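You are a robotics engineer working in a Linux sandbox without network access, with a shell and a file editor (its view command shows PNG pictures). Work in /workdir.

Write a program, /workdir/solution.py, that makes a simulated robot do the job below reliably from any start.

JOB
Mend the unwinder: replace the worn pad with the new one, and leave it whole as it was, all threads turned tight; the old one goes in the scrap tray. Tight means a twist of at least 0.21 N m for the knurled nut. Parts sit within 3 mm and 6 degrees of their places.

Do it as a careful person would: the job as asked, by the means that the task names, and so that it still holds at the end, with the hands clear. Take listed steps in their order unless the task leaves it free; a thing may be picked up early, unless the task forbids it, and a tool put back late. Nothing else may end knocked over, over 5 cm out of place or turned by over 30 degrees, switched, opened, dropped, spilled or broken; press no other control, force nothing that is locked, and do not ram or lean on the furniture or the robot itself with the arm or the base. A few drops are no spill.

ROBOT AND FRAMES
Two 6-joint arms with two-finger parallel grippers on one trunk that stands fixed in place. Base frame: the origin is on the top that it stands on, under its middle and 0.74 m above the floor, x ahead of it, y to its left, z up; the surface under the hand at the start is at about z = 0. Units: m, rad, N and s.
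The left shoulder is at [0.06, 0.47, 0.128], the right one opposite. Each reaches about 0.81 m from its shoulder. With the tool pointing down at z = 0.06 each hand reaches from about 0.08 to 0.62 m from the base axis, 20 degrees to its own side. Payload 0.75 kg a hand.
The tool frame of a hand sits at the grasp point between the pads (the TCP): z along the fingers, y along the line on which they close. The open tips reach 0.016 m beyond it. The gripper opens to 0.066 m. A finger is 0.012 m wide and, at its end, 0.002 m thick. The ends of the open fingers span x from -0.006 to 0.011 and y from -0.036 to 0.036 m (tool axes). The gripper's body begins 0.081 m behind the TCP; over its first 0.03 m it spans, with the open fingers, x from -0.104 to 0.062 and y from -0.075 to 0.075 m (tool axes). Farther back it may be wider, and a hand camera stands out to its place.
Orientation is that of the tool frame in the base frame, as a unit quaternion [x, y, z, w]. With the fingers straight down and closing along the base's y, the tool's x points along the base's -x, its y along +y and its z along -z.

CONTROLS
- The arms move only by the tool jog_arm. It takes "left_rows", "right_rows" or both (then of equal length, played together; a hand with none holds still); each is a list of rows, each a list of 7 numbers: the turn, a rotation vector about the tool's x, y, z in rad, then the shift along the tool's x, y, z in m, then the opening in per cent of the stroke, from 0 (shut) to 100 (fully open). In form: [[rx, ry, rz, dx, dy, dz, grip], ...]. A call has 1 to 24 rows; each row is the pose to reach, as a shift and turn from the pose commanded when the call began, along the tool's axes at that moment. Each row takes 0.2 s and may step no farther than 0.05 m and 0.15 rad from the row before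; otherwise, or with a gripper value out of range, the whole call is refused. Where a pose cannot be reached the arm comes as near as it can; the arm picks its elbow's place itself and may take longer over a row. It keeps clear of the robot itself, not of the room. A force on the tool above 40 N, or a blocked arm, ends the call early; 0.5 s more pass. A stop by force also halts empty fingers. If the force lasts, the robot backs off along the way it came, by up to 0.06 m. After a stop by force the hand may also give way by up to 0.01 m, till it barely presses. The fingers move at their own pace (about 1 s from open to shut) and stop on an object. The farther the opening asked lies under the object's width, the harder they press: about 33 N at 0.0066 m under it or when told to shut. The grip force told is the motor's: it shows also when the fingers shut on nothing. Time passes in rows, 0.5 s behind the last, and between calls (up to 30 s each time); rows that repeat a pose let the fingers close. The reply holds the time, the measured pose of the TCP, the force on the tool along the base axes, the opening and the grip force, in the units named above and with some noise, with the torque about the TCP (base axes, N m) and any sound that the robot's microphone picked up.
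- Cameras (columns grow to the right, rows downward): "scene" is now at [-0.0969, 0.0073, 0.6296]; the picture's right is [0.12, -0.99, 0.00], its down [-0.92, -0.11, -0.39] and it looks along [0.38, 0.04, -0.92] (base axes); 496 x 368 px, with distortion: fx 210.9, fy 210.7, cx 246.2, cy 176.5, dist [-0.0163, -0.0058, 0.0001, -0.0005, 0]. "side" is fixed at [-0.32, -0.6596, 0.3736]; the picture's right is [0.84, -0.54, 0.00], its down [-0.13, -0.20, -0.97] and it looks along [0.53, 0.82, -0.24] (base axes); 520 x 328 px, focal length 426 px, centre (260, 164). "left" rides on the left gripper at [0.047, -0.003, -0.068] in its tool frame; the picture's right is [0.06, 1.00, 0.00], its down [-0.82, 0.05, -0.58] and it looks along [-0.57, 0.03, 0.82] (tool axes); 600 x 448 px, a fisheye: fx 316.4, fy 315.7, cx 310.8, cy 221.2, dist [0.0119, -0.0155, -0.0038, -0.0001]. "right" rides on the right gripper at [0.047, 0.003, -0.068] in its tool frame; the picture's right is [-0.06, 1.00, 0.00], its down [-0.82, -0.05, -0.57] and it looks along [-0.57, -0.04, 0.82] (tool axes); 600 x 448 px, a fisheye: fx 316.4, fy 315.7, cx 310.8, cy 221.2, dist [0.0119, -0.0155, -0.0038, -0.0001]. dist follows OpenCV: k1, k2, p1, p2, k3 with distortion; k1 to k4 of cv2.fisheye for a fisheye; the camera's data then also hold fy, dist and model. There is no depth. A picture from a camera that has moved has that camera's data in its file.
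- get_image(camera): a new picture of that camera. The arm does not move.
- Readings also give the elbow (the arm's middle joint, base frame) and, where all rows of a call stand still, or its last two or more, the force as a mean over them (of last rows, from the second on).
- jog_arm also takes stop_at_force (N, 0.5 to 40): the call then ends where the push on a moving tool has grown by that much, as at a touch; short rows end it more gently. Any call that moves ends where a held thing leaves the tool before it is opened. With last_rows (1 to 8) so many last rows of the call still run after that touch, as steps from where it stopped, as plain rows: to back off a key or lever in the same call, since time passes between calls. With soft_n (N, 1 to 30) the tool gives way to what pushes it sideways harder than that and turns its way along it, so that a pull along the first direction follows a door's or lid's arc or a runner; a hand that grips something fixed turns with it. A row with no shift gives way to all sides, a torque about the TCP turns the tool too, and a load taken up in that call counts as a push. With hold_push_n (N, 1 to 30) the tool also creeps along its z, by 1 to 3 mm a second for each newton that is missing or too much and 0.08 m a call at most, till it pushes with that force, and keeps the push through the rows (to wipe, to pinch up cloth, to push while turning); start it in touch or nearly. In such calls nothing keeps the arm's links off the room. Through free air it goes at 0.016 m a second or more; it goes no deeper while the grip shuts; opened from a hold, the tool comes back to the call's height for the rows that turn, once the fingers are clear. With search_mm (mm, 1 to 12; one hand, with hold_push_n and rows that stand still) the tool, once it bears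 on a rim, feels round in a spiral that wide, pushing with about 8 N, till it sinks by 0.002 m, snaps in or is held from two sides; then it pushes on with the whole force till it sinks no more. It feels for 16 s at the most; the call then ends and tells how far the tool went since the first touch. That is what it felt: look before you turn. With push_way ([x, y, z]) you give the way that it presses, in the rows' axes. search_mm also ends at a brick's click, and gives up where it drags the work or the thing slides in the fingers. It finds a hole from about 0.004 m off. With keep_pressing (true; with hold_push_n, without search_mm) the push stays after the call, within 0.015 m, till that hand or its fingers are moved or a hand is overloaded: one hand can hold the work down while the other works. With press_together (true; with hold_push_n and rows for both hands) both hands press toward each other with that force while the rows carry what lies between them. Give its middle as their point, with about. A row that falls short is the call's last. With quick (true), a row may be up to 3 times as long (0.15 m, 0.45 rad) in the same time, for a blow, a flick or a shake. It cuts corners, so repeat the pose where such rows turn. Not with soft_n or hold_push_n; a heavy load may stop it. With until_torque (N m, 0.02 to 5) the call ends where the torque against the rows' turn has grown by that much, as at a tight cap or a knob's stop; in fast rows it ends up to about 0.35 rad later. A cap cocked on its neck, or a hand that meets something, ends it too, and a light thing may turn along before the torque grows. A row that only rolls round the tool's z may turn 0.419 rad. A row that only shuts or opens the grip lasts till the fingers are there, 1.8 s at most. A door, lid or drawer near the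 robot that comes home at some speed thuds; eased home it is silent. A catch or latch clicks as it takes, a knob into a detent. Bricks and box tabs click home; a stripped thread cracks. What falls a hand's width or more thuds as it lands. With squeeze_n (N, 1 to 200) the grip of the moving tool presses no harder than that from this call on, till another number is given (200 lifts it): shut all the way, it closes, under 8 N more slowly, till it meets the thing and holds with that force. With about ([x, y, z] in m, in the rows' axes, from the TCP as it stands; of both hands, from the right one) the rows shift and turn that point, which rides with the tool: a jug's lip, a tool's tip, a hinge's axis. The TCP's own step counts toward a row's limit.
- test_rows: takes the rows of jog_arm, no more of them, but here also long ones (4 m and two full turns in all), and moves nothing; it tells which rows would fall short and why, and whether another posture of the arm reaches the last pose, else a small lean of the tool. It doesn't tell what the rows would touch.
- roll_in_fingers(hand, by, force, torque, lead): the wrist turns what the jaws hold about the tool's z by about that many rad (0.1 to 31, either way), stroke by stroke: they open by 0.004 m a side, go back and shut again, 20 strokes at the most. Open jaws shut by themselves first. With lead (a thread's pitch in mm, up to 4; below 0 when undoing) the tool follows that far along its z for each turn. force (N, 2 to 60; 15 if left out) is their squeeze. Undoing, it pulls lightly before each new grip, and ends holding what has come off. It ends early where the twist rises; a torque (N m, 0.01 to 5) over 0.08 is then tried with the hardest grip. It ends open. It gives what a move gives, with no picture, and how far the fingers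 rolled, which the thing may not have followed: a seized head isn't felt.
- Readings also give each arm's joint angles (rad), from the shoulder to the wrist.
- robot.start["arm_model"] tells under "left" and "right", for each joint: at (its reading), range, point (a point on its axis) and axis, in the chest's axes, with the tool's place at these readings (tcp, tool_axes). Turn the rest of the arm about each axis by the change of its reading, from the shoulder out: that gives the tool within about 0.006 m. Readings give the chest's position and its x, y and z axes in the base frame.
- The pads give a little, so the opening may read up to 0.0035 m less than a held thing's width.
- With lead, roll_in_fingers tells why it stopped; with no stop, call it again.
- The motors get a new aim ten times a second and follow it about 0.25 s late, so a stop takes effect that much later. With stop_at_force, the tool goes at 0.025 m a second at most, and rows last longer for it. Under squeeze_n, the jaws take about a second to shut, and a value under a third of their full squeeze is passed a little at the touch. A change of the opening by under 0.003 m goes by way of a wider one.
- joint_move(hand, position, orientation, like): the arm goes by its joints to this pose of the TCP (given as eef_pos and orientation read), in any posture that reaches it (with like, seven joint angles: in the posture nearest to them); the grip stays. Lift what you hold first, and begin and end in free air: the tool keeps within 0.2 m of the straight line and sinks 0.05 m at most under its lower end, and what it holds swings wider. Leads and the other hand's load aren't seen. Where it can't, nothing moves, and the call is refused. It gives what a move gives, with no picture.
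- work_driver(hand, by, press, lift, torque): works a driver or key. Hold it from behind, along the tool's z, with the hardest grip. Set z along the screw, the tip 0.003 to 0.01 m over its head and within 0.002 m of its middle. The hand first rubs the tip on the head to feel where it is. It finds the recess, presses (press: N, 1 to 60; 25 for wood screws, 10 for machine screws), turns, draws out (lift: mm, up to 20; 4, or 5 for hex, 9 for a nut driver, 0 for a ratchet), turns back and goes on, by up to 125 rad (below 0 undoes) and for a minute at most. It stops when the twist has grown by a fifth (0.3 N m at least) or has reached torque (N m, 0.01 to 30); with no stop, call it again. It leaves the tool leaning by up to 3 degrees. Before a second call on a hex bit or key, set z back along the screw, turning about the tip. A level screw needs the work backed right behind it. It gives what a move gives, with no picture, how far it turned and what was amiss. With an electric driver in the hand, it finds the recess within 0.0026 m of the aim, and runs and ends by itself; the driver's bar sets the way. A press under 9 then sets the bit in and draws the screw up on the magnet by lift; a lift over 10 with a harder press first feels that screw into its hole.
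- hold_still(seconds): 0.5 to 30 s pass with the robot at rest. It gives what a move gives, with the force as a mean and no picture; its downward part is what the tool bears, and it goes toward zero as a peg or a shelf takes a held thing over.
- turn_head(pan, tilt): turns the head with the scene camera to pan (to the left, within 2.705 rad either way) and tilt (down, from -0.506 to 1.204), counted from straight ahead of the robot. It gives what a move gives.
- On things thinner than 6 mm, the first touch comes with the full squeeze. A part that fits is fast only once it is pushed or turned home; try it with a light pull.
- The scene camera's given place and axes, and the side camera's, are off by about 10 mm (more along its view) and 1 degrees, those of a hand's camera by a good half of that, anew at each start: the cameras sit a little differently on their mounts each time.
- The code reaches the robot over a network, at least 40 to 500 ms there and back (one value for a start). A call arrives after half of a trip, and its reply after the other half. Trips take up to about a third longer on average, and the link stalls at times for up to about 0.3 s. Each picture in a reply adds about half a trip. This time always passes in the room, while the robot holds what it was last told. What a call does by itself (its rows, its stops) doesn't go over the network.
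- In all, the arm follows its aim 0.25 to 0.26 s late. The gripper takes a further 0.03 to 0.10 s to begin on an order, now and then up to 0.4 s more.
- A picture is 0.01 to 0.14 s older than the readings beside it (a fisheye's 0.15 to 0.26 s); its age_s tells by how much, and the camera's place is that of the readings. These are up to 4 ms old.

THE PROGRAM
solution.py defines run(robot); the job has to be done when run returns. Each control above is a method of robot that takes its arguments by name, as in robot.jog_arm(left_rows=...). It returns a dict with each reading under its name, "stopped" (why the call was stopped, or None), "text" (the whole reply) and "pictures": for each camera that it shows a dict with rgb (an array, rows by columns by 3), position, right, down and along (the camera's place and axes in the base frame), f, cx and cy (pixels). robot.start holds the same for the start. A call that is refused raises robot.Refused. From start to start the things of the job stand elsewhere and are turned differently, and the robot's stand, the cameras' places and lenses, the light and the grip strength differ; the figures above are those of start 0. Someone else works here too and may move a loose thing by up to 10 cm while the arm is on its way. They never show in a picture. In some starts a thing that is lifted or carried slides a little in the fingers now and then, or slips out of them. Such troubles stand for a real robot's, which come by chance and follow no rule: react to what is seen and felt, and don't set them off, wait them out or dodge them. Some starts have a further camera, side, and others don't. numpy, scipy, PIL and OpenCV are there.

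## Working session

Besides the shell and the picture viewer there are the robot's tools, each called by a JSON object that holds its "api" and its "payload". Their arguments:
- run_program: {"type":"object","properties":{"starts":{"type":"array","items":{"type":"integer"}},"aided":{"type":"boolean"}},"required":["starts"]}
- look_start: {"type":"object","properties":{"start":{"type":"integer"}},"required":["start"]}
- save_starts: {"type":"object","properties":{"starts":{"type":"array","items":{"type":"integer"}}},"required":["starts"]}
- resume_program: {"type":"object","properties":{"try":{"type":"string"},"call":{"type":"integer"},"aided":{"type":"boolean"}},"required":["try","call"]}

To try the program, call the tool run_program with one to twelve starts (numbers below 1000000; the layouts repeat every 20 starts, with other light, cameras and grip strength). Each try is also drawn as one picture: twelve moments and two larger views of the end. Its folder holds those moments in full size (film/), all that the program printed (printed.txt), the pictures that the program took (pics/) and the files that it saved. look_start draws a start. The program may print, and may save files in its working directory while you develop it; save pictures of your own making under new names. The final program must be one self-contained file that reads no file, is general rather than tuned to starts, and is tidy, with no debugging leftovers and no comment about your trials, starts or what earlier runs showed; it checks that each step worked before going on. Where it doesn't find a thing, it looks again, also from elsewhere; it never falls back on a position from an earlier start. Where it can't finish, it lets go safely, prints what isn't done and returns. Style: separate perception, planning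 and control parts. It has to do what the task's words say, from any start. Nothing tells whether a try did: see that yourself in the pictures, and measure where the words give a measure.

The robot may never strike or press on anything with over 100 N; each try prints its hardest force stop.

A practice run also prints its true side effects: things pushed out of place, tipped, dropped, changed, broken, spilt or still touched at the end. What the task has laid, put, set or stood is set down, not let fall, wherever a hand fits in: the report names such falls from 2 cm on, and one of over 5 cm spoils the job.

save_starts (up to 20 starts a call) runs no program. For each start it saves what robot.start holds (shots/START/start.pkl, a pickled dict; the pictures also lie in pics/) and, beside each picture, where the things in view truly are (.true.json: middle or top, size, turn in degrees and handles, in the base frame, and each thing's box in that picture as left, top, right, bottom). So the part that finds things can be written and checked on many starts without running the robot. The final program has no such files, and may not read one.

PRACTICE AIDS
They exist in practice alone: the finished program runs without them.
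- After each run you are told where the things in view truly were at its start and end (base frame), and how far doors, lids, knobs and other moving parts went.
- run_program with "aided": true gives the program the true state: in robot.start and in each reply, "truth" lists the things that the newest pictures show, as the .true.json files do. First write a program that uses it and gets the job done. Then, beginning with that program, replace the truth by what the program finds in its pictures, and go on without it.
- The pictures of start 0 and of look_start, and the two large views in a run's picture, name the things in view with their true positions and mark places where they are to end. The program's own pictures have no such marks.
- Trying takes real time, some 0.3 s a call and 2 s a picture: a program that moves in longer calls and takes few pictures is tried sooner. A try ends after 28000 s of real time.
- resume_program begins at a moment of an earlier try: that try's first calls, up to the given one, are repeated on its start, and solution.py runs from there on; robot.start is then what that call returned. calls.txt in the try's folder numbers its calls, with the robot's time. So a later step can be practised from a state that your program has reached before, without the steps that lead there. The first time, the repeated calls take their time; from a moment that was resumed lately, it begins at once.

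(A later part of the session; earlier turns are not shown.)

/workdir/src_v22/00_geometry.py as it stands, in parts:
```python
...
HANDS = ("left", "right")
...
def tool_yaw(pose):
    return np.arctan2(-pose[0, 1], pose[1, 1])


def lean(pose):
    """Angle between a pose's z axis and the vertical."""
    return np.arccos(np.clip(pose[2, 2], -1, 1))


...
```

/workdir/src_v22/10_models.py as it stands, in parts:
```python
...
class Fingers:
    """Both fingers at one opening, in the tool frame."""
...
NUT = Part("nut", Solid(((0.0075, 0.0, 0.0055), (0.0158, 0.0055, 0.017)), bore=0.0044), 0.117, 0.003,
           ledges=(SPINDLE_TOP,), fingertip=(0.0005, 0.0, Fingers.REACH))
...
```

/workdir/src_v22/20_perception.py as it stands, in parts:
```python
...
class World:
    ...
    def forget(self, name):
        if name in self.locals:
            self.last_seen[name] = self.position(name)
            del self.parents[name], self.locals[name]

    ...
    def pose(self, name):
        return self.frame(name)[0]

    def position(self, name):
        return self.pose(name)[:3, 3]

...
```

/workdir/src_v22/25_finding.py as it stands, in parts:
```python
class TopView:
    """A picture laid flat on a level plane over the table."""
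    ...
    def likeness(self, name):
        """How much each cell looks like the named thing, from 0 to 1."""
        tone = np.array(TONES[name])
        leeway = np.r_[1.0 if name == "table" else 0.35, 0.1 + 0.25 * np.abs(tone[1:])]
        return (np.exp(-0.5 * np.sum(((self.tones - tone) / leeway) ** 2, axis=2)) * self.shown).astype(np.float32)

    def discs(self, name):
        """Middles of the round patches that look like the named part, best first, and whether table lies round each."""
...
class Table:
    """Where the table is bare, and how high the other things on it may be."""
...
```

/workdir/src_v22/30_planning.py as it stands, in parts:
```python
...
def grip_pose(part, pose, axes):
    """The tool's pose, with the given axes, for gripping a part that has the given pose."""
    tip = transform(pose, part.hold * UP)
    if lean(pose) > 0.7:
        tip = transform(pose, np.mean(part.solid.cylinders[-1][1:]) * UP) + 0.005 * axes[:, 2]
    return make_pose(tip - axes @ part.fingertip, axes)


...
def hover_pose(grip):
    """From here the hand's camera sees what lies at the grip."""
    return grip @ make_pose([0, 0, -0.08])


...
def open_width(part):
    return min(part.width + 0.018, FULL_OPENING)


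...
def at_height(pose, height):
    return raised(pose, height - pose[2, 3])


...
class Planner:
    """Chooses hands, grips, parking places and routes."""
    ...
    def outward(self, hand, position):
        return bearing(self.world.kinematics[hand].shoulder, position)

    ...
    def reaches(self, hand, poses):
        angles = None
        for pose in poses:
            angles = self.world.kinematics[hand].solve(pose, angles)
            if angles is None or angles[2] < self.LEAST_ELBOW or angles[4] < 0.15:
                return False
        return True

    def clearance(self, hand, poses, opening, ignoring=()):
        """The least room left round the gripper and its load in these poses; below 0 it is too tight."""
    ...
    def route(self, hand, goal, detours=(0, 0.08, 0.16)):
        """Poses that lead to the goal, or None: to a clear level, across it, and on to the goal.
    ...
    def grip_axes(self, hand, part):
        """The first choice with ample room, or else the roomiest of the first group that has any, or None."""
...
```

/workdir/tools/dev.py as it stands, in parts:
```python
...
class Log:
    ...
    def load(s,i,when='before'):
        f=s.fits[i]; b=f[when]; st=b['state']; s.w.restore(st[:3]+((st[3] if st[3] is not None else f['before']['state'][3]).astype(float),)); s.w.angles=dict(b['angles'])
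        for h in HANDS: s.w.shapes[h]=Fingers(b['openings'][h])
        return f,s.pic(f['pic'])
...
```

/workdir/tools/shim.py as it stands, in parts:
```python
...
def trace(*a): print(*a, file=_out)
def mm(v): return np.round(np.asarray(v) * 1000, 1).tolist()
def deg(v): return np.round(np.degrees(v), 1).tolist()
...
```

```bash
cd /workdir && grep -n "" runs/032_start237/trace.txt | sed -n 95,175p | cut -c1-200; cat tools/show.py | head -60; cat src/25_finding.py
```

```text
95:#65 t=127.6  left 4 at [144.1, 51.3, 140.3] yaw 74.9 lean 0.8 open 29.8 F [-1.2, 5.8, -2.6] Mz 0.0
96:#66 t=129.2  left 3 at [144.4, 50.8, 140.9] yaw 74.8 lean 0.6 open 42.9 F [-0.8, 5.5, -1.7] Mz 0.0
97:#67 picture p18 right
98:    f27 p18 right unwinder++++++ share 0.88 moved 0.1 0.0
99:    f28 p18 right nut share 0.89 moved 0.0 0.0 mid [144.0, 50.8, 131.7] tilt [-0.0, -0.0] true ([140.0, 50.0, 132.0], 0, -52.0)
100:#68 t=133.4  left 15 at [144.4, 49.9, 141.5] yaw 125.4 lean 0.5 open 42.9 F [-0.3, 1.2, -0.7] Mz 0.09
101:#69 t=134.9  left 4 at [144.0, 51.1, 141.5] yaw 125.2 lean 0.8 open 42.9 F [0.1, 0.0, -0.5] Mz 0.06
102:#70 t=136.7  left 3 at [144.2, 50.3, 141.5] yaw 125.2 lean 0.6 open 30.0 F [0.0, -2.0, 0.3] Mz -0.02
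103:#71 t=140.4  left 15 at [144.3, 50.1, 142.1] yaw 74.3 lean 0.6 open 30.0 F [0.6, -2.9, 0.9] Mz -0.14
104:#72 t=142.3  left 6 at [144.3, 50.3, 142.4] yaw 74.3 lean 0.9 open 30.0 F [-0.3, 1.9, -11.2] Mz 0.06
105:#73 t=143.9  left 4 at [144.3, 50.3, 142.4] yaw 74.3 lean 0.9 open 30.0 F [1.3, -3.7, -2.8] Mz 0.06
106:#74 t=145.4  left 3 at [144.5, 49.3, 142.4] yaw 74.3 lean 0.7 open 43.3 F [1.2, -4.2, -2.3] Mz 0.03
107:#75 picture p19 right
108:    f29 p19 right unwinder++++++ share 0.89 moved 0.8 0.1
109:    f30 p19 right nut share 0.92 moved 0.0 0.0 mid [144.0, 50.8, 132.8] tilt [-0.0, -0.0] true ([140.0, 50.0, 133.0], 0, -103.0)
110:#76 t=149.7  left 15 at [144.1, 48.9, 143.3] yaw 125.4 lean 0.8 open 43.3 F [0.1, -3.6, -2.3] Mz 0.06
111:#77 t=151.2  left 4 at [144.4, 50.0, 144.2] yaw 125.3 lean 0.8 open 43.3 F [1.4, -3.4, -1.1] Mz 0.0
112:#78 t=152.7  left 4 at [144.0, 51.3, 144.2] yaw 125.3 lean 1.1 open 43.3 F [1.1, -3.2, -1.4] Mz -0.01
113:#79 t=154.8  left 3 at [144.1, 50.7, 144.2] yaw 125.3 lean 1.0 open 29.5 F [-0.7, -1.3, -0.4] Mz 0.01
114:#80 t=158.5  left 15 at [144.3, 50.3, 145.0] yaw 74.3 lean 0.8 open 29.5 F [0.9, -4.6, -0.8] Mz -0.06
115:#81 t=160.4  left 6 at [144.8, 48.6, 153.1] yaw 74.5 lean 0.6 open 29.5 F [0.9, -0.4, -1.7] Mz -0.04
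116:#82 t=162.2  left 3 at [144.1, 48.9, 153.1] yaw 74.6 lean 0.8 open 45.5 F [-0.7, 0.5, -0.9] Mz 0.04
117:#83 t=163.8  left 3 at [144.5, 49.0, 153.1] yaw 74.5 lean 0.7 open 40.4 F [0.9, -1.7, 0.6] Mz -0.01
118:!! Mishap dropped on purpose
119:== recover nut
120:#84 t=165.5  left 5 at [145.1, 46.9, 169.7] yaw 74.5 lean 0.4 open 40.4 F [0.8, -3.5, -0.8] Mz -0.07
121:#85 t=167.9  left 8 at [145.5, 47.5, 169.4] yaw -80.1 lean 0.5 open 40.4 F [-0.7, 0.1, -0.1] Mz 0.05
122:#86 t=169.6  left 3 at [144.9, 47.3, 169.4] yaw -80.2 lean 0.5 open 66.2 F [0.9, -1.3, 0.3] Mz 0.0
123:#87 t=173.0  left 13 at [113.3, 204.7, 158.4] yaw -78.2 lean 42.7 open 66.2 F [1.2, -2.1, -1.8] Mz -0.03
124:#88 picture p20 left
125:    f31 p20 left unwinder+++++ share 0.92 moved 2.0 0.1
126:    f32 p20 left nut share 0.14 moved 0.0 0.0 mid [144.0, 51.0, 125.5] tilt [0.0, 0.0] true ([188.0, -18.0, 17.0], 0, -164.0)
127:    f33 p20 left nut share 0.12 moved 0.0 0.0 mid [144.0, 51.0, 137.5] tilt [0.0, 0.0] true ([188.0, -18.0, 17.0], 0, -164.0)
128:    f34 p20 left nut share 0.10 moved 0.0 0.0 mid [144.0, 51.0, 141.7] tilt [0.0, 0.0] true ([188.0, -18.0, 17.0], 0, -164.0)
129:    f35 p20 left nut share 0.23 moved 0.0 0.0 mid [147.3, 51.0, 132.8] tilt [22.3, 0.0] true ([188.0, -18.0, 17.0], 0, -164.0)
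130:    f36 p20 left nut share 0.22 moved 0.0 0.0 mid [145.6, 53.9, 132.8] tilt [11.2, 19.3] true ([188.0, -18.0, 17.0], 0, -164.0)
131:    f37 p20 left nut share 0.27 moved 0.0 0.0 mid [142.3, 53.9, 132.8] tilt [-11.2, 19.3] true ([188.0, -18.0, 17.0], 0, -164.0)
132:    f38 p20 left nut share 0.34 moved 0.0 0.0 mid [140.7, 51.0, 132.8] tilt [-22.3, 0.0] true ([188.0, -18.0, 17.0], 0, -164.0)
133:    f39 p20 left nut share 0.29 moved 0.0 0.0 mid [142.3, 48.1, 132.8] tilt [-11.2, -19.3] true ([188.0, -18.0, 17.0], 0, -164.0)
134:    f40 p20 left nut share 0.28 moved 0.0 0.0 mid [145.6, 48.1, 132.8] tilt [11.2, -19.3] true ([188.0, -18.0, 17.0], 0, -164.0)
135:#89 picture p21 right
136:    f41 p21 right unwinder+++++ share 0.87 moved 0.2 0.0
137:    f42 p21 right nut share 0.28 moved 0.0 0.0 mid [144.0, 51.0, 125.5] tilt [0.0, 0.0] true ([188.0, -18.0, 17.0], 0, -164.0)
138:    f43 p21 right nut share 0.16 moved 0.0 0.0 mid [144.0, 51.0, 137.5] tilt [0.0, 0.0] true ([188.0, -18.0, 17.0], 0, -164.0)
139:    f44 p21 right nut share 0.13 moved 0.0 0.0 mid [144.0, 51.0, 141.7] tilt [0.0, 0.0] true ([188.0, -18.0, 17.0], 0, -164.0)
140:    f45 p21 right nut share 0.18 moved 0.0 0.0 mid [147.3, 51.0, 132.8] tilt [22.3, 0.0] true ([188.0, -18.0, 17.0], 0, -164.0)
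141:    f46 p21 right nut share 0.43 moved 0.0 0.0 mid [145.6, 53.9, 132.8] tilt [11.2, 19.3] true ([188.0, -18.0, 17.0], 0, -164.0)
142:    f47 p21 right nut share 0.43 moved 0.0 0.0 mid [142.3, 53.9, 132.8] tilt [-11.2, 19.3] true ([188.0, -18.0, 17.0], 0, -164.0)
143:    f48 p21 right nut share 0.14 moved 0.0 0.0 mid [140.7, 51.0, 132.8] tilt [-22.3, 0.0] true ([188.0, -18.0, 17.0], 0, -164.0)
144:    f49 p21 right nut share 0.15 moved 0.0 0.0 mid [142.3, 48.2, 132.8] tilt [-11.2, -19.3] true ([188.0, -18.0, 17.0], 0, -164.0)
145:    f50 p21 right nut share 0.11 moved 0.0 0.0 mid [145.6, 48.2, 132.8] tilt [11.2, -19.3] true ([188.0, -18.0, 17.0], 0, -164.0)
146:== search nut 
147:#90 t=179.7  right 21 at [220.9, -470.6, 317.4] yaw -0.1 lean 1.5 open 65.4 F [-2.9, 1.4, -5.1] Mz -0.08
148:#91 t=181.2  right 4 at [219.2, -470.2, 319.9] yaw -0.0 lean 0.9 open 65.4 F [-0.1, -2.0, -0.2] Mz 0.06
149:#92 t=184.3  left 12 at [127.4, 136.3, 171.3] yaw -78.6 lean 5.6 open 66.2 F [2.0, -4.2, 0.3] Mz -0.05
150:#93 picture p22 left
151:#94 t=188.2  left 12 at [73.8, 107.4, 167.6] yaw -38.4 lean 5.7 open 66.2 F [-1.2, 2.0, -2.4] Mz 0.05
152:#95 picture p23 left
153:#96 t=193.5  left 19 at [187.5, 124.7, 171.0] yaw -118.6 lean 6.4 open 66.2 F [2.3, -2.8, 0.4] Mz -0.01
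154:#97 picture p24 left
155:#98 t=199.2  left 21 at [211.4, 390.4, 318.6] yaw -28.6 lean 2.9 open 66.2 F [4.4, -1.5, 5.2] Mz -0.11
156:#99 t=201.7  left 9 at [221.3, 472.2, 315.4] yaw -0.1 lean 1.3 open 66.2 F [2.9, -1.1, 1.6] Mz 0.0
157:#100 picture p25 scene
158:    f51 p25 scene nut share 1.00 moved 1.2 0.0 mid [194.1, -17.7, 16.2] tilt [0.0, 0.0] true ([188.0, -18.0, 17.0], 0, -164.0)
159:== pick_up nut table
160:#101 t=204.5  left 3 at [221.2, 472.2, 315.5] yaw -0.1 lean 1.3 open 50.2 F [0.6, -0.1, -1.1] Mz 0.03
161:!! Mishap the left hand has no clear way to [ 0.226 -0.025  0.101]
162:== recover nut
163:#102 t=209.6  left 3 at [221.6, 472.3, 315.5] yaw -0.1 lean 1.2 open 66.1 F [1.9, 0.6, 1.2] Mz 0.01
164:#103 t=215.1  left 24 at [111.4, 204.8, 156.4] yaw -79.3 lean 42.0 open 66.1 F [-1.8, -4.4, 0.1] Mz 0.04
165:#104 picture p26 left
166:    f52 p26 left unwinder+++++ share 0.92 moved 1.1 0.2
167:#105 t=220.6  right 21 at [117.6, -102.1, 189.1] yaw 81.5 lean 42.2 open 65.4 F [1.8, -0.9, 3.7] Mz 0.08
168:#106 t=222.2  right 4 at [119.4, -102.0, 156.7] yaw 80.8 lean 42.3 open 65.4 F [0.5, 3.6, -1.4] Mz 0.0
169:#107 picture p27 right
170:    f53 p27 right unwinder+++++ share 0.86 moved 0.6 0.1
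171:== search nut 
172:#108 t=227.7  right 21 at [219.8, -472.6, 316.1] yaw -0.0 lean 1.7 open 65.4 F [-1.5, 2.4, -5.5] Mz -0.11
173:#109 t=229.3  right 4 at [217.3, -472.8, 318.9] yaw 0.0 lean 1.5 open 65.4 F [-1.3, -2.9, -0.2] Mz 0.11
174:#110 t=232.6  left 12 at [173.4, 70.8, 170.4] yaw -74.1 lean 5.5 open 66.1 F [0.3, 0.9, -0.1] Mz 0.02
175:#111 picture p28 left
# show.py run zoom w h cols f12 f13 p4 ...
import sys; sys.path.insert(0,'/workdir/tools')
from dev import *
L=Log(sys.argv[1]); z=float(sys.argv[2]); box=(int(sys.argv[3]),int(sys.argv[4])); ims=[]
for a in sys.argv[6:]:
    i=int(a[1:])
    if a[0]=='p':
        im=L.pic(i).rgb; k=min(box[0]/im.shape[1],box[1]/im.shape[0]); r=cv2.resize(im,None,fx=k,fy=k,interpolation=cv2.INTER_AREA if k<1 else cv2.INTER_CUBIC); im=np.zeros((box[1],box[0],3),np.uint8); im[:r.shape[0],:r.shape[1]]=r[:box[1],:box[0]]
        cv2.putText(im,a,(4,14),0,0.5,(255,255,0),1); ims.append(im); continue
    f,pic=L.load(i,'before' if a[0] in'br' else 'after'); sh=f['share']
    if a[0]=='r': sh=L.w.fit(pic,f['camera'],f['names'],0.01)
    ims.append(overlay(L.w,pic,f['camera'],f['names'],z,box,f"{a} {f['camera']} {f['names'][-1]} {sh:.2f}",dots=a[0]!='c'))
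sheet(ims,int(sys.argv[5]))


class TopView:
    """A picture laid flat on a level plane over the table."""

    CELL = 0.003
    CORNER = np.array([-0.3, -0.63])
    PLACES = CORNER + CELL * np.moveaxis(np.mgrid[:340, :420], 0, -1)

    def __init__(self, world, picture, camera, height):
        self.points = np.dstack([self.PLACES, np.full(self.PLACES.shape[:2], height)])
        local = transform(inverse(world.pose(World.CAMERAS[camera])), self.points)
        pixels = picture.project(local)
        self.shown = picture.shows(pixels) & (local[..., 2] > 0.02)
        self.tones = picture.sample(picture.tones, pixels)
        wood = self.shown & np.all(np.abs(self.PLACES - [0.17, 0]) < [0.22, 0.36], axis=2)
        wood &= np.all((self.tones > [3.7, 0.05, 0.12]) & (self.tones < [5.4, 0.6, 0.75]), axis=2)
        self.tones -= np.median(self.tones[wood], axis=0) if wood.sum() > 200 else np.float32([4.9, 0.24, 0.3])
        for _ in range(4):  # the table's colour drifts with shade and glare
            bare = (self.likeness("table") > 0.5).astype(np.float32)
            self.tones -= cv2.blur(self.tones * bare[..., None], (31, 31)) / (cv2.blur(bare, (31, 31))[..., None] + 0.05)

    @classmethod
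    def look_up(cls, grid, points):
        cells = np.clip(np.round((points[..., :2] - cls.CORNER) / cls.CELL), 0, np.array(grid.shape) - 1).astype(int)
        return grid[cells[..., 0], cells[..., 1]]

    def likeness(self, name):
        """How much each cell looks like the named thing, from 0 to 1."""
        tone = np.array(TONES[name])
        leeway = np.r_[1.0 if name == "table" else 0.35, 0.1 + 0.25 * np.abs(tone[1:])]
        return (np.exp(-0.5 * np.sum(((self.tones - tone) / leeway) ** 2, axis=2)) * self.shown).astype(np.float32)

    def discs(self, name):
        """Middles of the round patches that look like the named part, best first, and whether table lies round each."""
        solid, likeness = PARTS[name].solid, self.likeness(name)
        size = int((1.2 * solid.radius + 0.012) / self.CELL) + 1
        away = self.CELL * np.hypot(*np.mgrid[-size:size + 1, -size:size + 1])
        inside, around = (away > 0.8 * solid.bore) & (away < 0.9 * solid.radius), away > 1.1 * solid.radius + 0.003
        around &= away < size * self.CELL
        score = cv2.filter2D(likeness, -1, inside / inside.sum() - around / around.sum())
        peaks = (score > 0.2) & (score == ndimage.maximum_filter(score, size))
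        on_table = cv2.filter2D(self.likeness("table"), -1, around / around.sum()) > 0.15
        order = np.argsort(-score[peaks])
        return self.points[peaks][order], on_table[peaks][order]


def best_fit(world, picture, camera, guesses, least, unlikely=()):
    """Tries each guess, which sets the world up and names what to fit, and keeps the best.

    An unlikely guess has to fit clearly better than the others.
    """
    before = best = world.state()
    best_merit = 0.0
    for guess, handicap in [*((guess, 0.0) for guess in guesses), *((guess, 0.1) for guess in unlikely)]:
        if best_merit + handicap > 0.9:
            break
        world.restore(before)
        merit = world.fit(picture, camera, guess(), least) - handicap
        if merit >= max(least, best_merit):
            best, best_merit = world.state(), merit
    world.restore(best)
    return best_merit > 0


def assembly(world):
    return ["unwinder", *world.children("unwinder")]


def seat(world, part, doubt=0.0003):
    world.put(part.name, "unwinder", make_pose(part.seat * UP), [0.003, 0.003, 0], doubt)


def stand(world, name, position, yaw, doubt):
    world.put(name, None, make_pose(position, turn(yaw * UP)), [0, 0, 8 * doubt], [doubt, doubt, 0])


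def lay(world, part, position, yaw=0.0, tilt=0.0):
    """Takes a part to rest at a position; only a leaning one is free in its tilt and height."""
    leaning = 0 < tilt < 1
    world.put(part.name, None, part.resting_pose(position, yaw, tilt), 0, 0)
    world.doubt_level(part.name, [0.15 * leaning, 0.15 * leaning, 0.2 * np.sin(tilt), 0.004, 0.004, 0.004 * leaning])


def ground(world, position, but=None):
    """The point under a position on which a loose part would rest."""
    tops = [world.position(name)[2] + top for name in world.resting() if name != but
            for top in world.shapes[name].tops(transform(inverse(world.pose(name)), position))]
    return np.r_[position[:2], max([0.0, *(top for top in tops if top < position[2])])]


def is_uneven(world, part, place):
    """Whether a step or another thing at the place could prop the part up aslant."""
    rim = ring_samples(place[:2], part.solid.radius + 0.004, place[2] + 0.045, 16)[0]
    return any(abs(ground(world, point, part.name)[2] - place[2]) > 0.001 for point in rim)


def line_up(world, picture, camera):
    """Prepares a fit of the unwinder: the round stack looks alike from all sides, so the side is sought by the plate."""
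    covariance = world.covariance.copy()
    world.fit(picture, camera, assembly(world), 0.2)
    world.covariance = covariance
    edges = world.edges(picture, camera, ["unwinder"])
    if edges is not None:
        seen = inverse(world.pose(World.CAMERAS[camera])) @ world.pose("unwinder")
        points, angles = transform(inverse(seen), edges.points), np.linspace(-0.16, 0.16, 65)
        plate = np.linalg.norm(points[:, :2], axis=1) > 0.03
        if plate.sum() > 30:
            trials = np.array([transform(seen, points[plate] @ turn(angle * UP)) for angle in angles])
            world.swing(camera, "unwinder", angles[picture.edge_support(picture.project(trials), edges.normals[plate]).argmax()])
    return assembly(world)


def find_unwinder(world, picture, camera):
    """Finds the whole unwinder by its blue flange and the plate under it."""
    flange_top = (FLANGE.seat + FLANGE.solid.cylinders[0][2]) * UP
    view = TopView(world, picture, camera, UNWINDER.slab[4])
    plate = view.likeness("unwinder") - view.likeness("table")
    x0, x1, y0, y1 = UNWINDER.slab[:4]
    samples = np.array([(x, y, 0) for x in np.linspace(x0, x1, 20) for y in np.linspace(y0, y1, 30)])

    def guess(seen):
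        if "unwinder" in world.locals:
            world.sight(camera, "unwinder", flange_top, seen)
        else:
            yaw = max(np.arange(0, 2 * np.pi, 0.04),
                      key=lambda yaw: TopView.look_up(plate, seen + samples @ turn(yaw * UP).T).mean())
            stand(world, "unwinder", seen - flange_top, yaw, 0.01)
            for part in (WORN_PAD, *STACK):
                seat(world, part)
        return line_up(world, picture, camera)

    discs = TopView(world, picture, camera, flange_top[2]).discs(FLANGE.name)[0]
    return best_fit(world, picture, camera, [partial(guess, seen) for seen in discs[:2]], 0.65)


def find_assembly(world, picture, hand):
    """Brings a hand's pose in line with the unwinder; where that fits badly, the pose is doubted anew."""
    def anew():
        world.doubt(hand, np.full(6, 0.012))
        return line_up(world, picture, hand)

    edges = world.edges(picture, hand, assembly(world))
    if edges is not None and len(edges.points) > 60:  # the slivers that a held disc leaves in view would mislead
        best_fit(world, picture, hand, [partial(assembly, world)], 0.6, [anew])


def find_tray(world, picture, camera):
    """Finds the tray as an orange rectangle of its size."""
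    view = TopView(world, picture, camera, 0.6 * TRAY.slab[4])
    orange = view.shown & (view.tones[..., 1] > 0.17) & (view.tones[..., 2] > -0.08)
    patches, count = ndimage.label(ndimage.binary_opening(ndimage.binary_fill_holes(ndimage.binary_closing(orange, iterations=2))))

    def guess(middle, size, degrees):
        stand(world, "tray", (*middle, 0), np.radians(degrees + 90 * (size[0] > size[1])), 0.007)
        return ["tray"]

    boxes = [cv2.minAreaRect(view.PLACES[patches == patch].astype(np.float32)) for patch in range(1, count + 1)]
    boxes = [box for box in boxes if np.abs(np.sort(box[1]) - 2 * np.array(TRAY.slab[1:4:2])).max() < 0.025]
    return best_fit(world, picture, camera, [partial(guess, *box) for box in boxes], 0.35)


def likely_places(world, picture, camera, part):
    """Points of the table, the tray or the unwinder on which something like the part seems to rest."""
    eye, rise, places = world.position(World.CAMERAS[camera]), max(part.solid.cylinders)[2], []
    stacked = [PARTS[name] for name in world.children("unwinder") if name != part.name]
    for level in {0.0, *(under.seat + max(under.solid.cylinders)[2] for under in stacked if under.solid.radius > 0.02)}:
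        for seen, on_table in zip(*TopView(world, picture, camera, level + rise).discs(part.name)):
            place = ground(world, seen * [1, 1, 0] + (level + 0.012) * UP, part.name)
            behind = eye + (seen - eye) * (eye[2] - place[2] - 0.002) / (eye[2] - seen[2])
            if (on_table or place[2] > 0) and place[2] > level - 0.002 and not world.hidden(behind[None], eye, [part.name])[0]:
                places.append(place)
    return places


def find_loose(world, picture, camera, part, near=np.zeros(3), within=np.inf):
    """Finds a loose part, as it was believed to lie, or upright, or as it may have fallen."""
    def as_believed():
        world.doubt_level(part.name, [0, 0, 0, 0.004, 0.004, 0])
        return [part.name]

    def guess(*placing):
        lay(world, part, *placing)
        return [part.name]

    places = [place for place in likely_places(world, picture, camera, part) if np.linalg.norm((place - near)[:2]) < within]
    guesses = [as_believed] * (part.name in world.locals) + [partial(guess, place) for place in places[:5]]
    fallen = [partial(guess, place, *attitude) for place in places[:3] for attitude in part.attitudes(is_uneven(world, part, place))]
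    return best_fit(world, picture, camera, guesses, 0.5, fallen)


def find_again(world, picture, camera, name, least=0.35, leeway=0.002):
    """Finds a thing that should still stand where it was."""
    def guess():
        world.doubt_level(name, [0, 0, 0, leeway, leeway, 0])
        return [name]

    return best_fit(world, picture, camera, [guess], least)


def find_held(world, picture, part):
    """Finds a part with the camera of the hand that holds it; it may have swung between the fingers or slid."""
    local = world.locals[part.name]

    def guess(swing, slide):
        pivot = make_pose(part.fingertip)
        world.locals[part.name] = pivot @ make_pose([0, 0, slide], turn([0, swing, 0])) @ inverse(pivot) @ local
        world.doubt(part.name, [0.08, 0.08, 0, 0.003, 0.003, 0.003] if slide else [0.015, 0.015, 0, 0.0005, 0.0005, 0.001])
        return [part.name]

    moved = [partial(guess, swing, slide) for swing in (0, 0.2, -0.2, 0.4, -0.4) for slide in (0.001, 0.007)]
    return best_fit(world, picture, world.parents[part.name], [partial(guess, 0, 0)], 0.35, moved)


def find_on_spindle(world, picture, camera, part, heights):
    """Measures a part that should sit on the spindle near one of the given heights."""
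    def guess(height):
        world.put(part.name, "unwinder", make_pose(height * UP), [0.02, 0.02, 0], [0.0007, 0.0007, 0.002])
        return [part.name]

    return best_fit(world, picture, camera, [partial(guess, height) for height in heights], 0.55)


def find_perched(world, picture, camera, part):
    """Finds a part that has fallen on the spindle's tip and hangs there aslant."""
    def guess(yaw):
        tip = world.position("unwinder") + (SPINDLE_TOP - 0.004) * UP
        world.put(part.name, None, make_pose(tip, turn(yaw * UP) @ turn([0, 0.4, 0])), [0.15, 0.15, 0], 0.002)
        return [part.name]

    return best_fit(world, picture, camera, [partial(guess, yaw) for yaw in np.arange(6) * np.pi / 3], 0.7)


def leaflet_heights(covered):
    """How high the leaning leaflet is over each cell, with a margin; its foot is a straight front of its width."""
    width, depth, height = LEAFLET

    def local(offsets, yaw):
        behind, aside = np.moveaxis(offsets @ turn(yaw * UP)[:2, :2], -1, 0)
        return behind, np.abs(aside) - width / 2

    def match(yaw):
        behind, beyond = local(TopView.CELL * np.moveaxis(np.mgrid[-90:91, -90:91], 0, -1), yaw)
        near = (np.abs(behind) < 0.02) & (beyond < 0.04)
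        foot, front, ends = (near & zone for zone in ((behind > 0) & (beyond < 0), behind < 0, (behind > 0) & (beyond > 0)))
        score = cv2.filter2D(covered, -1, foot / foot.sum() - 0.8 * front / front.sum() - 0.2 * ends / ends.sum())
        return score.max(), score.argmax(), yaw

    score, cell, yaw = max(map(match, np.arange(-1.0, 1.0, 0.03)))
    behind, beyond = local(TopView.PLACES - TopView.PLACES.reshape(-1, 2)[cell], yaw)
    return height * np.clip((behind + 0.02) / depth, 0, 1.05) * ((beyond < 0.035) & (behind < depth + 0.035) & (score > 0.5))


class Table:
    """Where the table is bare, and how high the other things on it may be."""

    SLOPE, HIGHEST = 2.5, 0.28

    def __init__(self, world, picture):
        self.world = world
        bare, known = self._read(picture)
        self.leaflet = leaflet_heights(np.where(known, 0.5, ~bare))
        self.clear = np.zeros(bare.shape, bool)
        self.update(picture)

    def _read(self, picture):
        """Which cells show bare table in a picture of the scene camera, and which are hidden by known things."""
        world, view = self.world, TopView(self.world, picture, "scene", 0.0)
        bare = ~ndimage.binary_opening(view.likeness("table") < 0.4, np.ones((3, 3)), border_value=1)
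        patches = ndimage.label(ndimage.binary_opening(bare, iterations=2))[0]
        bare = (patches > 0) & (np.bincount(patches.ravel())[patches] > 0.02 / TopView.CELL ** 2)  # not small look-alikes
        floor, eye = view.points.reshape(-1, 3), world.position("scene camera")
        known = world.hidden(floor, eye, but=[*HANDS, *world.children("left"), *world.children("right")]) | MAST.hides(floor, eye)
        for name in set(world.children(None)) - set(PARTS):
            for height in (0.0, world.shapes[name].slab[4]):
                known |= world.shapes[name].covers(transform(inverse(world.pose(name)), floor + (eye - floor) * height / eye[2]))
        return bare, ndimage.binary_dilation(known.reshape(bare.shape), iterations=4)

    def update(self, picture):
        """Takes in a picture of the scene camera; what the arms hide in it stays as last seen."""
        bare, known = self._read(picture)
        self.clear |= bare | known
        unknown = np.minimum(self.SLOPE * TopView.CELL * ndimage.distance_transform_edt(~self.clear), self.HIGHEST)
        self.heights = np.maximum(unknown, self.leaflet)
        self.room = TopView.CELL * ndimage.distance_transform_edt(bare)
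```

```bash
cd /workdir && python3 tools/show.py 032_start237 1 480 358 3 p20 p21 p22 p23 p24 p28 p29 p30 p27 && cat tools/dev.py | head -70; cat tools/fake.py | head -50
```

```text
import sys,glob,pickle,types,numpy as np,cv2
np.set_printoptions(suppress=True,linewidth=200)
M=types.ModuleType('sol'); sys.modules['sol']=M
exec(compile(''.join(open(f).read() for f in sorted(glob.glob('/workdir/src/*.py'))),'sol','exec'),M.__dict__)
globals().update({k:v for k,v in M.__dict__.items() if not k.startswith('__')})
def mm(v): return np.round(np.asarray(v)*1000,1).tolist()
def deg(v): return np.round(np.degrees(v),1).tolist()
class Log:
    def __init__(s,run):
        s.L=pickle.load(open(f'/workdir/runs/{run}/log.pkl','rb')); s.fits=s.L['fits']
        s.rig=Rig(types.SimpleNamespace(start=s.L['start'])); s.w=s.rig.world
    def pic(s,i):
        p=s.L['pics'][i]; return Picture({**p,'rgb':cv2.imdecode(p['rgb'],1)})
    def load(s,i,when='before'):
        f=s.fits[i]; b=f[when]; st=b['state']; s.w.restore(st[:3]+((st[3] if st[3] is not None else f['before']['state'][3]).astype(float),)); s.w.angles=dict(b['angles'])
        for h in HANDS: s.w.shapes[h]=Fingers(b['openings'][h])
        return f,s.pic(f['pic'])
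def overlay(w,pic,camera,names,z=2,box=None,label='',gamma=0.8,dots=True):
    im=cv2.resize((255*(pic.rgb/255)**gamma).astype(np.uint8),None,fx=z,fy=z,interpolation=cv2.INTER_CUBIC); e=w.edges(pic,camera,names); c=np.array([300,200])
    if e is not None:
        off,con=pic.nearest_edges(e.pixels,e.normals,1.0); c=(e.pixels.min(0)+e.pixels.max(0))/2
        for u,ok in zip(e.pixels,(abs(off)<1)&(con>3)):
            if dots: cv2.circle(im,(int(((u[0]+.5)*z-.5)*16),int(((u[1]+.5)*z-.5)*16)),16,(0,255,0) if ok else (255,0,255),-1,cv2.LINE_AA,4)
    if box: im=cv2.getRectSubPix(im,box,(float(int(c[0]*z)),float(int(c[1]*z))))
    cv2.putText(im,label,(4,14),0,0.5,(255,255,0),1); return im
def sheet(ims,cols,f='/workdir/view/a.png'):
    ims=list(ims)
    while len(ims)%cols: ims.append(np.zeros_like(ims[0]))
    cv2.imwrite(f,np.vstack([np.hstack(ims[i:i+cols]) for i in range(0,len(ims),cols)])[...,::-1])
# dry run of the planning with an ideal robot and no pictures: fake.py starts...
import sys; sys.path.insert(0,'/workdir/tools')
from dev import *
import time,traceback
def dry(i,verbose=False):
    st=pickle.load(open(f'/workdir/shots/{i}/start.pkl','rb')); rig=Rig(types.SimpleNamespace(start=st)); w=rig.world; p=Picture(st['pictures']['scene'])
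    w.put('scene camera',None,p.told_pose,0.017,0.01); find_unwinder(w,p,'scene'); find_tray(w,p,'scene'); find_loose(w,p,'scene',NEW_PAD)
    tb=Table(w,p); P=Planner(w,tb); out=[]; t0=time.time()
    def jump(h,pose,op=None): w.angles[h]=w.kinematics[h].solve(pose); w.shapes[h]=Fingers(op or w.shapes[h].opening)
    def go(h,pose,op=None):
        if op: w.shapes[h]=Fingers(op)
        r=P.route(h,pose); assert r,(h,mm(w.position(h)),mm(pose[:3,3]),w.children(h),out); out.append('*'*(not np.allclose(r[0][:2,3],w.position(h)[:2]) or not np.allclose(r[-2][:2,3],pose[:2,3]) or len(r)>3)); jump(h,pose); return r
    for h in HANDS: w.offsets[h]*=0; jump(h,rest_pose(w.kinematics[h]))
    for h in HANDS: go(h,raised(P.watch_pose(h),.06)); go(h,P.watch_pose(h))
    S=w.position('unwinder')
    for part in (*STACK[::-1],WORN_PAD):
        h=P.hands_by_reach(w.position('tray' if part is WORN_PAD else 'unwinder'))[0]; y=P.spindle_yaw(h,part); go(other(h),P.watch_pose(other(h)),.066)
        g=spindle_grip(part,w.position(part.name),y); go(h,at_height(g,CLEAR_HEIGHT+.026),open_width(part))
        w.put(part.name,h,inverse(g)@w.pose(part.name),0,0); jump(h,carrying_pose(w,part,S+CLEAR_HEIGHT*UP,y),part.width)
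        if part is WORN_PAD: pl,yy=P.tray_place(h,part); out.append(f"T{mm(pl-w.position('tray'))[:2]}{int(np.degrees(yy))}/{mm(P.clearance(h,[carrying_pose(w,part,pl,yy)],.065))}/{mm(P.clearance(h,[carrying_pose(w,part,pl,yy)],.065,['tray']))}"); go(h,carrying_pose(w,part,pl-.04*heading(yy)+.11*UP,yy))
        else: pl,yy=P.parking_place(h,part)
        g=carrying_pose(w,part,pl+.04*UP,yy); go(h,g); lay(w,part,pl); jump(h,at_height(g,.091))
        out.append(f"{h[0]}{np.round(pl[:2]*100).astype(int)}{int(np.degrees(y-P.outward(h,S))) or ''}")
    for part in (NEW_PAD,*STACK):
        pos=w.position(part.name); h,ax=P.choose_grip(part,'unwinder'); y=tool_yaw(ax)
        if np.linalg.norm((w.position(other(h))-pos)[:2])<.22: go(other(h),rest_pose(w.kinematics[other(h)]))
        g=grip_pose(part,w.pose(part.name),ax); go(h,hover_pose(g),open_width(part)); out.append(f"{h[0]}{int(np.degrees(y-P.outward(h,pos)))}")
        w.put(part.name,h,inverse(g)@w.pose(part.name),0,0); jump(h,raised(g,.025),part.width); go(other(h),P.watch_pose(other(h)),.066)
        g=carrying_pose(w,part,S+(CLEAR_HEIGHT+.005)*UP,P.spindle_yaw(h,part)); go(h,g); seat(w,part); jump(h,at_height(g,CLEAR_HEIGHT+.021))
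    for h in HANDS: go(h,rest_pose(w.kinematics[h]))
    print(i,*filter(None,out),round(time.time()-t0,1),flush=True)
for i in map(int,sys.argv[1:]):
    try: dry(i)
    except Exception as e: print(i,'FAIL',repr(e),traceback.extract_tb(e.__traceback__)[1].lineno)
```

View /workdir/view/a.png

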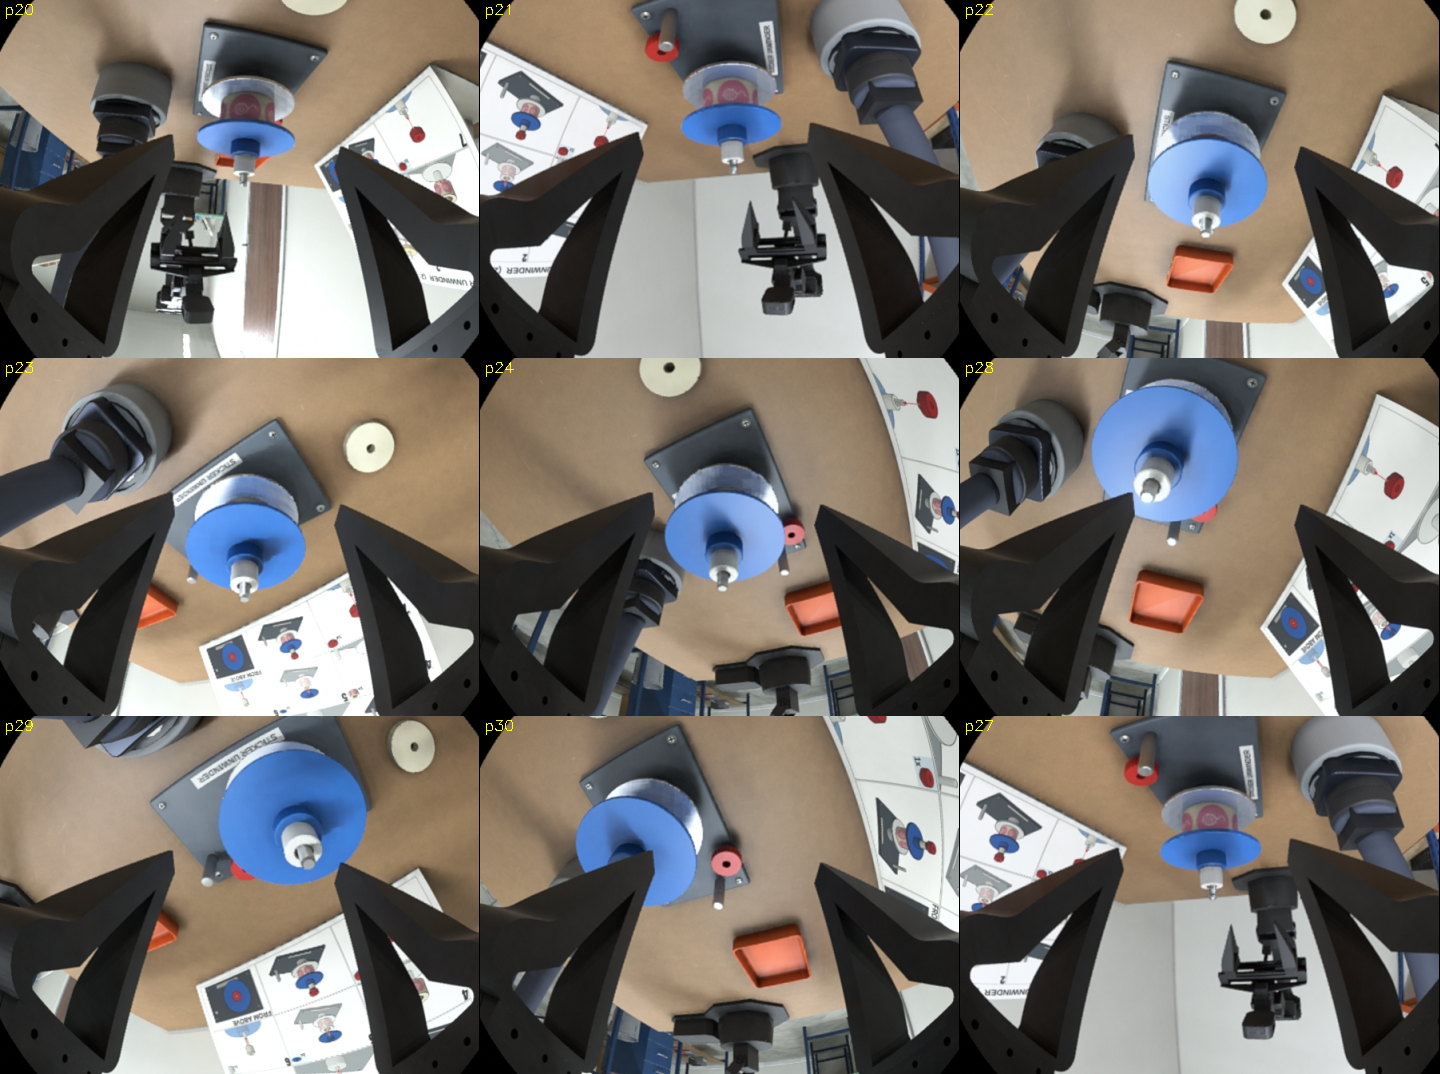

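```bash
cd /workdir && cat tools/shim.py | head -80; cat > /tmp/t1.py <<'E'
import sys; sys.path.insert(0,'/workdir/tools')
from dev import *
L=Log('032_start237')
print(L.L.keys(), L.L['pics'][30].keys())
f,p=L.load(51,'after'); w=L.w
f0,p0=L.load(4,'after') if False else (None,None)
sc=[i for i,q in enumerate(L.fits) if q['camera']=='scene']; print(sc[:6])
f,p=L.load(51,'after')
tb=Table(w,p); P=Planner(w,tb)
for h in HANDS:
    ax=P.grip_axes(h,NUT)
    if ax is None: print(h,None); continue
    g=grip_pose(NUT,w.pose('nut'),ax); hv=hover_pose(g)
    w.shapes[h]=Fingers(open_width(NUT))
    print(h,deg(tool_yaw(ax)),deg(P.outward(h,w.position('nut'))),deg(np.pi-lean(g)),mm(hv[:3,3]),P.route(h,hv) is not None, mm(P.clearance(h,[hv],open_width(NUT))))
    for z in (0.1,0.12,0.15,0.2,0.25,0.3): print(z,P.reaches(h,[at_height(hv,z)]),mm(P.clearance(h,[at_height(hv,z)],open_width(NUT))))
E
python3 /tmp/t1.py
```

```text
# ------------------------------------------------------------ development shim
import pickle as _pickle, copy as _copy, time as _time
_LOG = {'fits': [], 'pics': [], 'calls': []}
_out = open('trace.txt', 'w', buffering=1)
def trace(*a): print(*a, file=_out)
def mm(v): return np.round(np.asarray(v) * 1000, 1).tolist()
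def deg(v): return np.round(np.degrees(v), 1).tolist()
_TRUTH = {}
_TN = {'nut': 'knurled nut', 'sleeve': 'spacer sleeve', 'flange': 'top flange', 'roll': 'sticker roll', 'platter': 'spool platter', 'worn pad': 'worn pad', 'new pad': 'new pad', 'tray': 'scrap tray'}
def _truth(rep):
    _TRUTH.clear()
    for t in rep.get('truth', []): _TRUTH[t['name']] = t
def truth(n):
    t = _TRUTH.get(_TN.get(n, n)); return None if t is None else (mm(t['centre']), t['tilt']) + ((t['yaw'],) if n == 'nut' else ())
_call0 = Rig.call
def _call(self, control, moving, **a):
    rep = _call0(self, control, moving, **a); _truth(rep)
    _LOG['calls'].append((control, moving, a, {k: v for k, v in rep.items() if k not in ('pictures',)}))
    s = f"#{len(_LOG['calls']) + len(_LOG['pics'])} t={rep['t']} {control.replace('jog_arm', '')} {moving} " + ' '.join(str(len(v)) if k.endswith('rows') else f'{k}={v}' for k, v in a.items())
    if moving:
        P = self.world.pose(moving); s += f" at {mm(P[:3,3])} yaw {deg(tool_yaw(P))} lean {deg(np.pi - lean(P))} open {mm(self.opening(moving))} F {rep[moving + '_wrist_force']} Mz {rep[moving + '_moment'][2]}"
    if rep['stopped']: s += ' STOPPED ' + rep['stopped']
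    known = ('left_', 'right_', 'chest', 'head', 't:', 'right joints', 'left joints', 'stopped', 'stops so far')
    extra = [l for l in rep['text'].split('\n') if not l.startswith(known)]
    trace(s, *extra); return rep
Rig.call = _call
def _picture(self, camera):
    if camera in HANDS: self.world.new_picture(camera)
    rep = self.robot.get_image(camera=camera); _truth(rep); shot = rep['pictures'][camera]
    p = Picture(shot); p.index = len(_LOG['pics']); _LOG['pics'].append({**shot, 'rgb': cv2.imencode('.png', shot['rgb'])[1], 'camera': camera, 'truth': rep.get('truth')})
    trace(f"#{len(_LOG['calls']) + len(_LOG['pics'])} picture p{p.index} {camera}"); return p
Rig.picture = _picture
_fit0 = World.fit
def _snapshot(w):
    s = w.state(); return dict(state=s[:3] + (s[3].astype(np.float32),), angles=dict(w.angles), openings={h: w.shapes[h].opening for h in HANDS})
def _fit(self, picture, camera, names, *a, **k):
    before = _snapshot(self); cam = self.CAMERAS[camera]; rel0 = inverse(self.pose(cam)) @ self.pose(names[-1]); p0 = self.pose(names[-1])
    share = _fit0(self, picture, camera, names, *a, **k)
    rel1 = inverse(self.pose(cam)) @ self.pose(names[-1]); after = _snapshot(self); after['state'] = after['state'][:3] + (None,)
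    _LOG['fits'].append(dict(pic=getattr(picture, 'index', None), camera=camera, names=list(names), before=before, after=after, share=share, a=a, k=k))
    d, r = gap(rel0, rel1); n = names[-1]; P = self.pose(n)
    s = f"    f{len(_LOG['fits']) - 1} p{getattr(picture, 'index', None)} {camera} {names[0]}{'+' * (len(names) - 1)} share {share:.2f} moved {mm(d)} {deg(r)}"
    if len(names) == 1 and n in _TN: s += f" mid {mm(transform(P, [0, 0, 0.0125 if n == 'tray' else self.shapes[n].height / 2]))} tilt {deg(P[:2, 2])} true {truth(n)}"
    trace(s); return share
World.fit = _fit
def _wrap(name):
    f = getattr(Job, name)
    def g(self, *a, **k):
        trace('==', name, *[getattr(x, 'name', x if isinstance(x, str) else '') for x in a]); return f(self, *a, **k)
    setattr(Job, name, g)
if 'Job' in globals():
    for _n in ('survey', 'search', 'pick_up', 'draw_off', 'unscrew', 'park', 'scrap', 'start_on_spindle', 'slide_home', 'start_thread', 'run_down', 'recover', 'tighten', 'inspect_tray', 'pass_ledge'):
        if hasattr(Job, _n): _wrap(_n)
if 'Job' in globals():
    _let0 = Job.let_go
    def _let(self):
        import traceback; trace(traceback.format_exc()); print(traceback.format_exc()[-600:]); _let0(self)
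    Job.let_go = _let
_init0 = Failure.__init__
def _finit(self, *a): trace('!!', type(self).__name__, *a); _init0(self, *a)
Failure.__init__ = _finit
_run0 = run
def run(robot):
    _LOG['start'] = {k: v for k, v in robot.start.items() if k != 'pictures'}; _truth(robot.start)
    try: _run0(robot)
    finally:
        _pickle.dump(_LOG, open('log.pkl', 'wb')); _out.flush()
dict_keys(['fits', 'pics', 'calls', 'start']) dict_keys(['position', 'right', 'down', 'along', 'f', 'cx', 'cy', 'fy', 'dist', 'model', 'age_s', 'rgb', 'camera', 'truth'])
[4, 5, 6, 7, 51, 54]
left 166.2 -74.6 20.1 [225.6, -25.5, 101.1] False 40.4
0.1 True 40.2
0.12 True 45.3
0.15 False 63.5
0.2 False 83.5
0.25 False 103.5
0.3 False 123.5
right 82.7 73.5 20.1 [189.9, -49.9, 101.1] True 29.7
0.1 True 28.7
0.12 True 43.6
0.15 True 62.5
0.2 True 101.1
0.25 True 134.5
0.3 True 173.7
```

```bash
cd /workdir && cat > /tmp/t2.py <<'E'
import sys; sys.path.insert(0,'/workdir/tools')
from dev import *
L=Log('032_start237'); w=L.w
f,p=L.load(53,'after'); w.forget('nut')
calls=L.L['calls']
# joint angles at picture p30 (#115)
import re
tr=open('runs/032_start237/trace.txt').read().split('\n')
for pi in (24,30):
    n=[int(l.split()[0][1:]) for l in tr if f'picture p{pi} ' in l][0]
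    rep=calls[n-pi-2][3]
    L.rig.read(rep) if hasattr(L.rig,'read') else print([a for a in dir(L.rig) if not a.startswith('_')])
    pic=L.pic(pi)
    v=TopView(w,pic,'left',0.017)
    lk=v.likeness('nut'); 
    c=np.array([0.194,-0.018]); i=np.round((c-v.CORNER)/v.CELL).astype(int)
    print(pi,np.round(lk[i[0]-7:i[0]+8:2,i[1]-7:i[1]+8:2],2)); print(np.round(v.tones[i[0]+3,i[1]],2), v.discs('nut'))
E
python3 /tmp/t2.py; sed -n 1,60p src/40_control.py
```

```text
['angles', 'arms', 'call', 'kinematics', 'opening', 'picture', 'reading', 'robot', 'world']
24 [[0.   0.   0.   0.   0.   0.   0.   0.  ]
 [0.   0.   0.   0.   0.   0.   0.   0.  ]
 [0.   0.   0.   0.   0.   0.   0.   0.  ]
 [0.   0.   0.   0.   0.   0.   0.01 0.  ]
 [0.   0.   0.   0.   0.   0.   0.   0.  ]
 [0.   0.   0.   0.   0.   0.   0.   0.  ]
 [0.   0.   0.   0.   0.01 0.01 0.01 0.01]
 [0.   0.   0.   0.01 0.01 0.01 0.   0.  ]]
[ 0.13 -0.18 -0.23] (array([[0.285, 0.207, 0.017]]), array([False]))
['angles', 'arms', 'call', 'kinematics', 'opening', 'picture', 'reading', 'robot', 'world']
30 [[0.01 0.02 0.01 0.01 0.01 0.01 0.01 0.01]
 [0.01 0.01 0.01 0.01 0.01 0.01 0.01 0.01]
 [0.01 0.01 0.01 0.01 0.01 0.01 0.01 0.01]
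 [0.01 0.01 0.01 0.01 0.01 0.01 0.01 0.01]
 [0.01 0.01 0.01 0.01 0.01 0.01 0.01 0.01]
 [0.01 0.01 0.01 0.01 0.01 0.01 0.01 0.01]
 [0.01 0.01 0.01 0.01 0.01 0.01 0.01 0.01]
 [0.01 0.01 0.01 0.01 0.01 0.01 0.01 0.01]]
[0.11 0.   0.01] (array([[0.471, 0.081, 0.017],
       [0.303, 0.192, 0.017]]), array([False, False]))


# =============================================================== control

ROW_TIME, MOST_ROWS = 0.2, 24
MOUNTS = {hand: make_pose([0.047, -0.0028 * side, -0.0685],
                          [[0.0597 * side, -0.8167, -0.5739], [0.9982, 0.049 * side, 0.0341 * side], [0, -0.5749, 0.8182]])
          for hand, side in zip(HANDS, (1, -1))}


class Rig:
    """The robot's calls, with every reading passed on to the world model."""

    def __init__(self, robot):
        self.robot, self.reading = robot, dict(robot.start)
        chest = make_pose(self.reading["chest position"], np.transpose(self.reading["chest axes"]))
        self.kinematics = {hand: Kinematics(self.reading["arm_model"][hand], chest) for hand in HANDS}
        self.world = World(self.kinematics, {hand: self.angles(hand) for hand in HANDS})
        for hand in HANDS:
            self.world.put(World.CAMERAS[hand], hand, MOUNTS[hand], 0.006, 0.0055)
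            self.world.read_arm(hand, self.angles(hand), self.opening(hand))
        self.arms = {hand: Arm(self, hand) for hand in HANDS}

    def angles(self, hand):
        return np.array(self.reading[f"{hand}_joint angles"])[self.kinematics[hand].joints]

    def opening(self, hand):
        return self.reading[f"{hand}_opening"]

    def call(self, control, moving, **arguments):
        """Makes a call that moves the given hand (or none)."""
        try:
            reply = getattr(self.robot, control)(**arguments)
        except self.robot.Refused as refusal:
            raise Failure(f"the robot refused {control}: {refusal}") from refusal
        self.reading.update(reply)
        for hand in HANDS:
            if hand == moving or np.abs(self.angles(hand) - self.world.angles[hand]).max() > 0.0025:
                self.world.read_arm(hand, self.angles(hand), self.opening(hand))
        return reply

    def picture(self, camera):
        if camera in HANDS:
            self.world.new_picture(camera)
        return Picture(self.robot.get_image(camera=camera)["pictures"][camera])


class Arm:
    """Moves one hand to true poses.

    A joint only starts to move once its aim has crossed a dead band of friction,
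    so each aim leads its joint by that band in the direction of travel.  Small
    errors are taken out by the wrist, whose joints stick least.
    """

    DEAD_BAND = np.array([0.0065, 0.011, 0.008, 0.004, 0.002, 0.005])
    JOINT_SETS = ([3, 4, 5], [2, 3, 4, 5], [0, 3, 4, 5], [0, 2, 3, 4, 5], [0, 1, 2, 3, 4, 5])

    def __init__(self, rig, hand):
        self.rig, self.hand, self.world = rig, hand, rig.world
```

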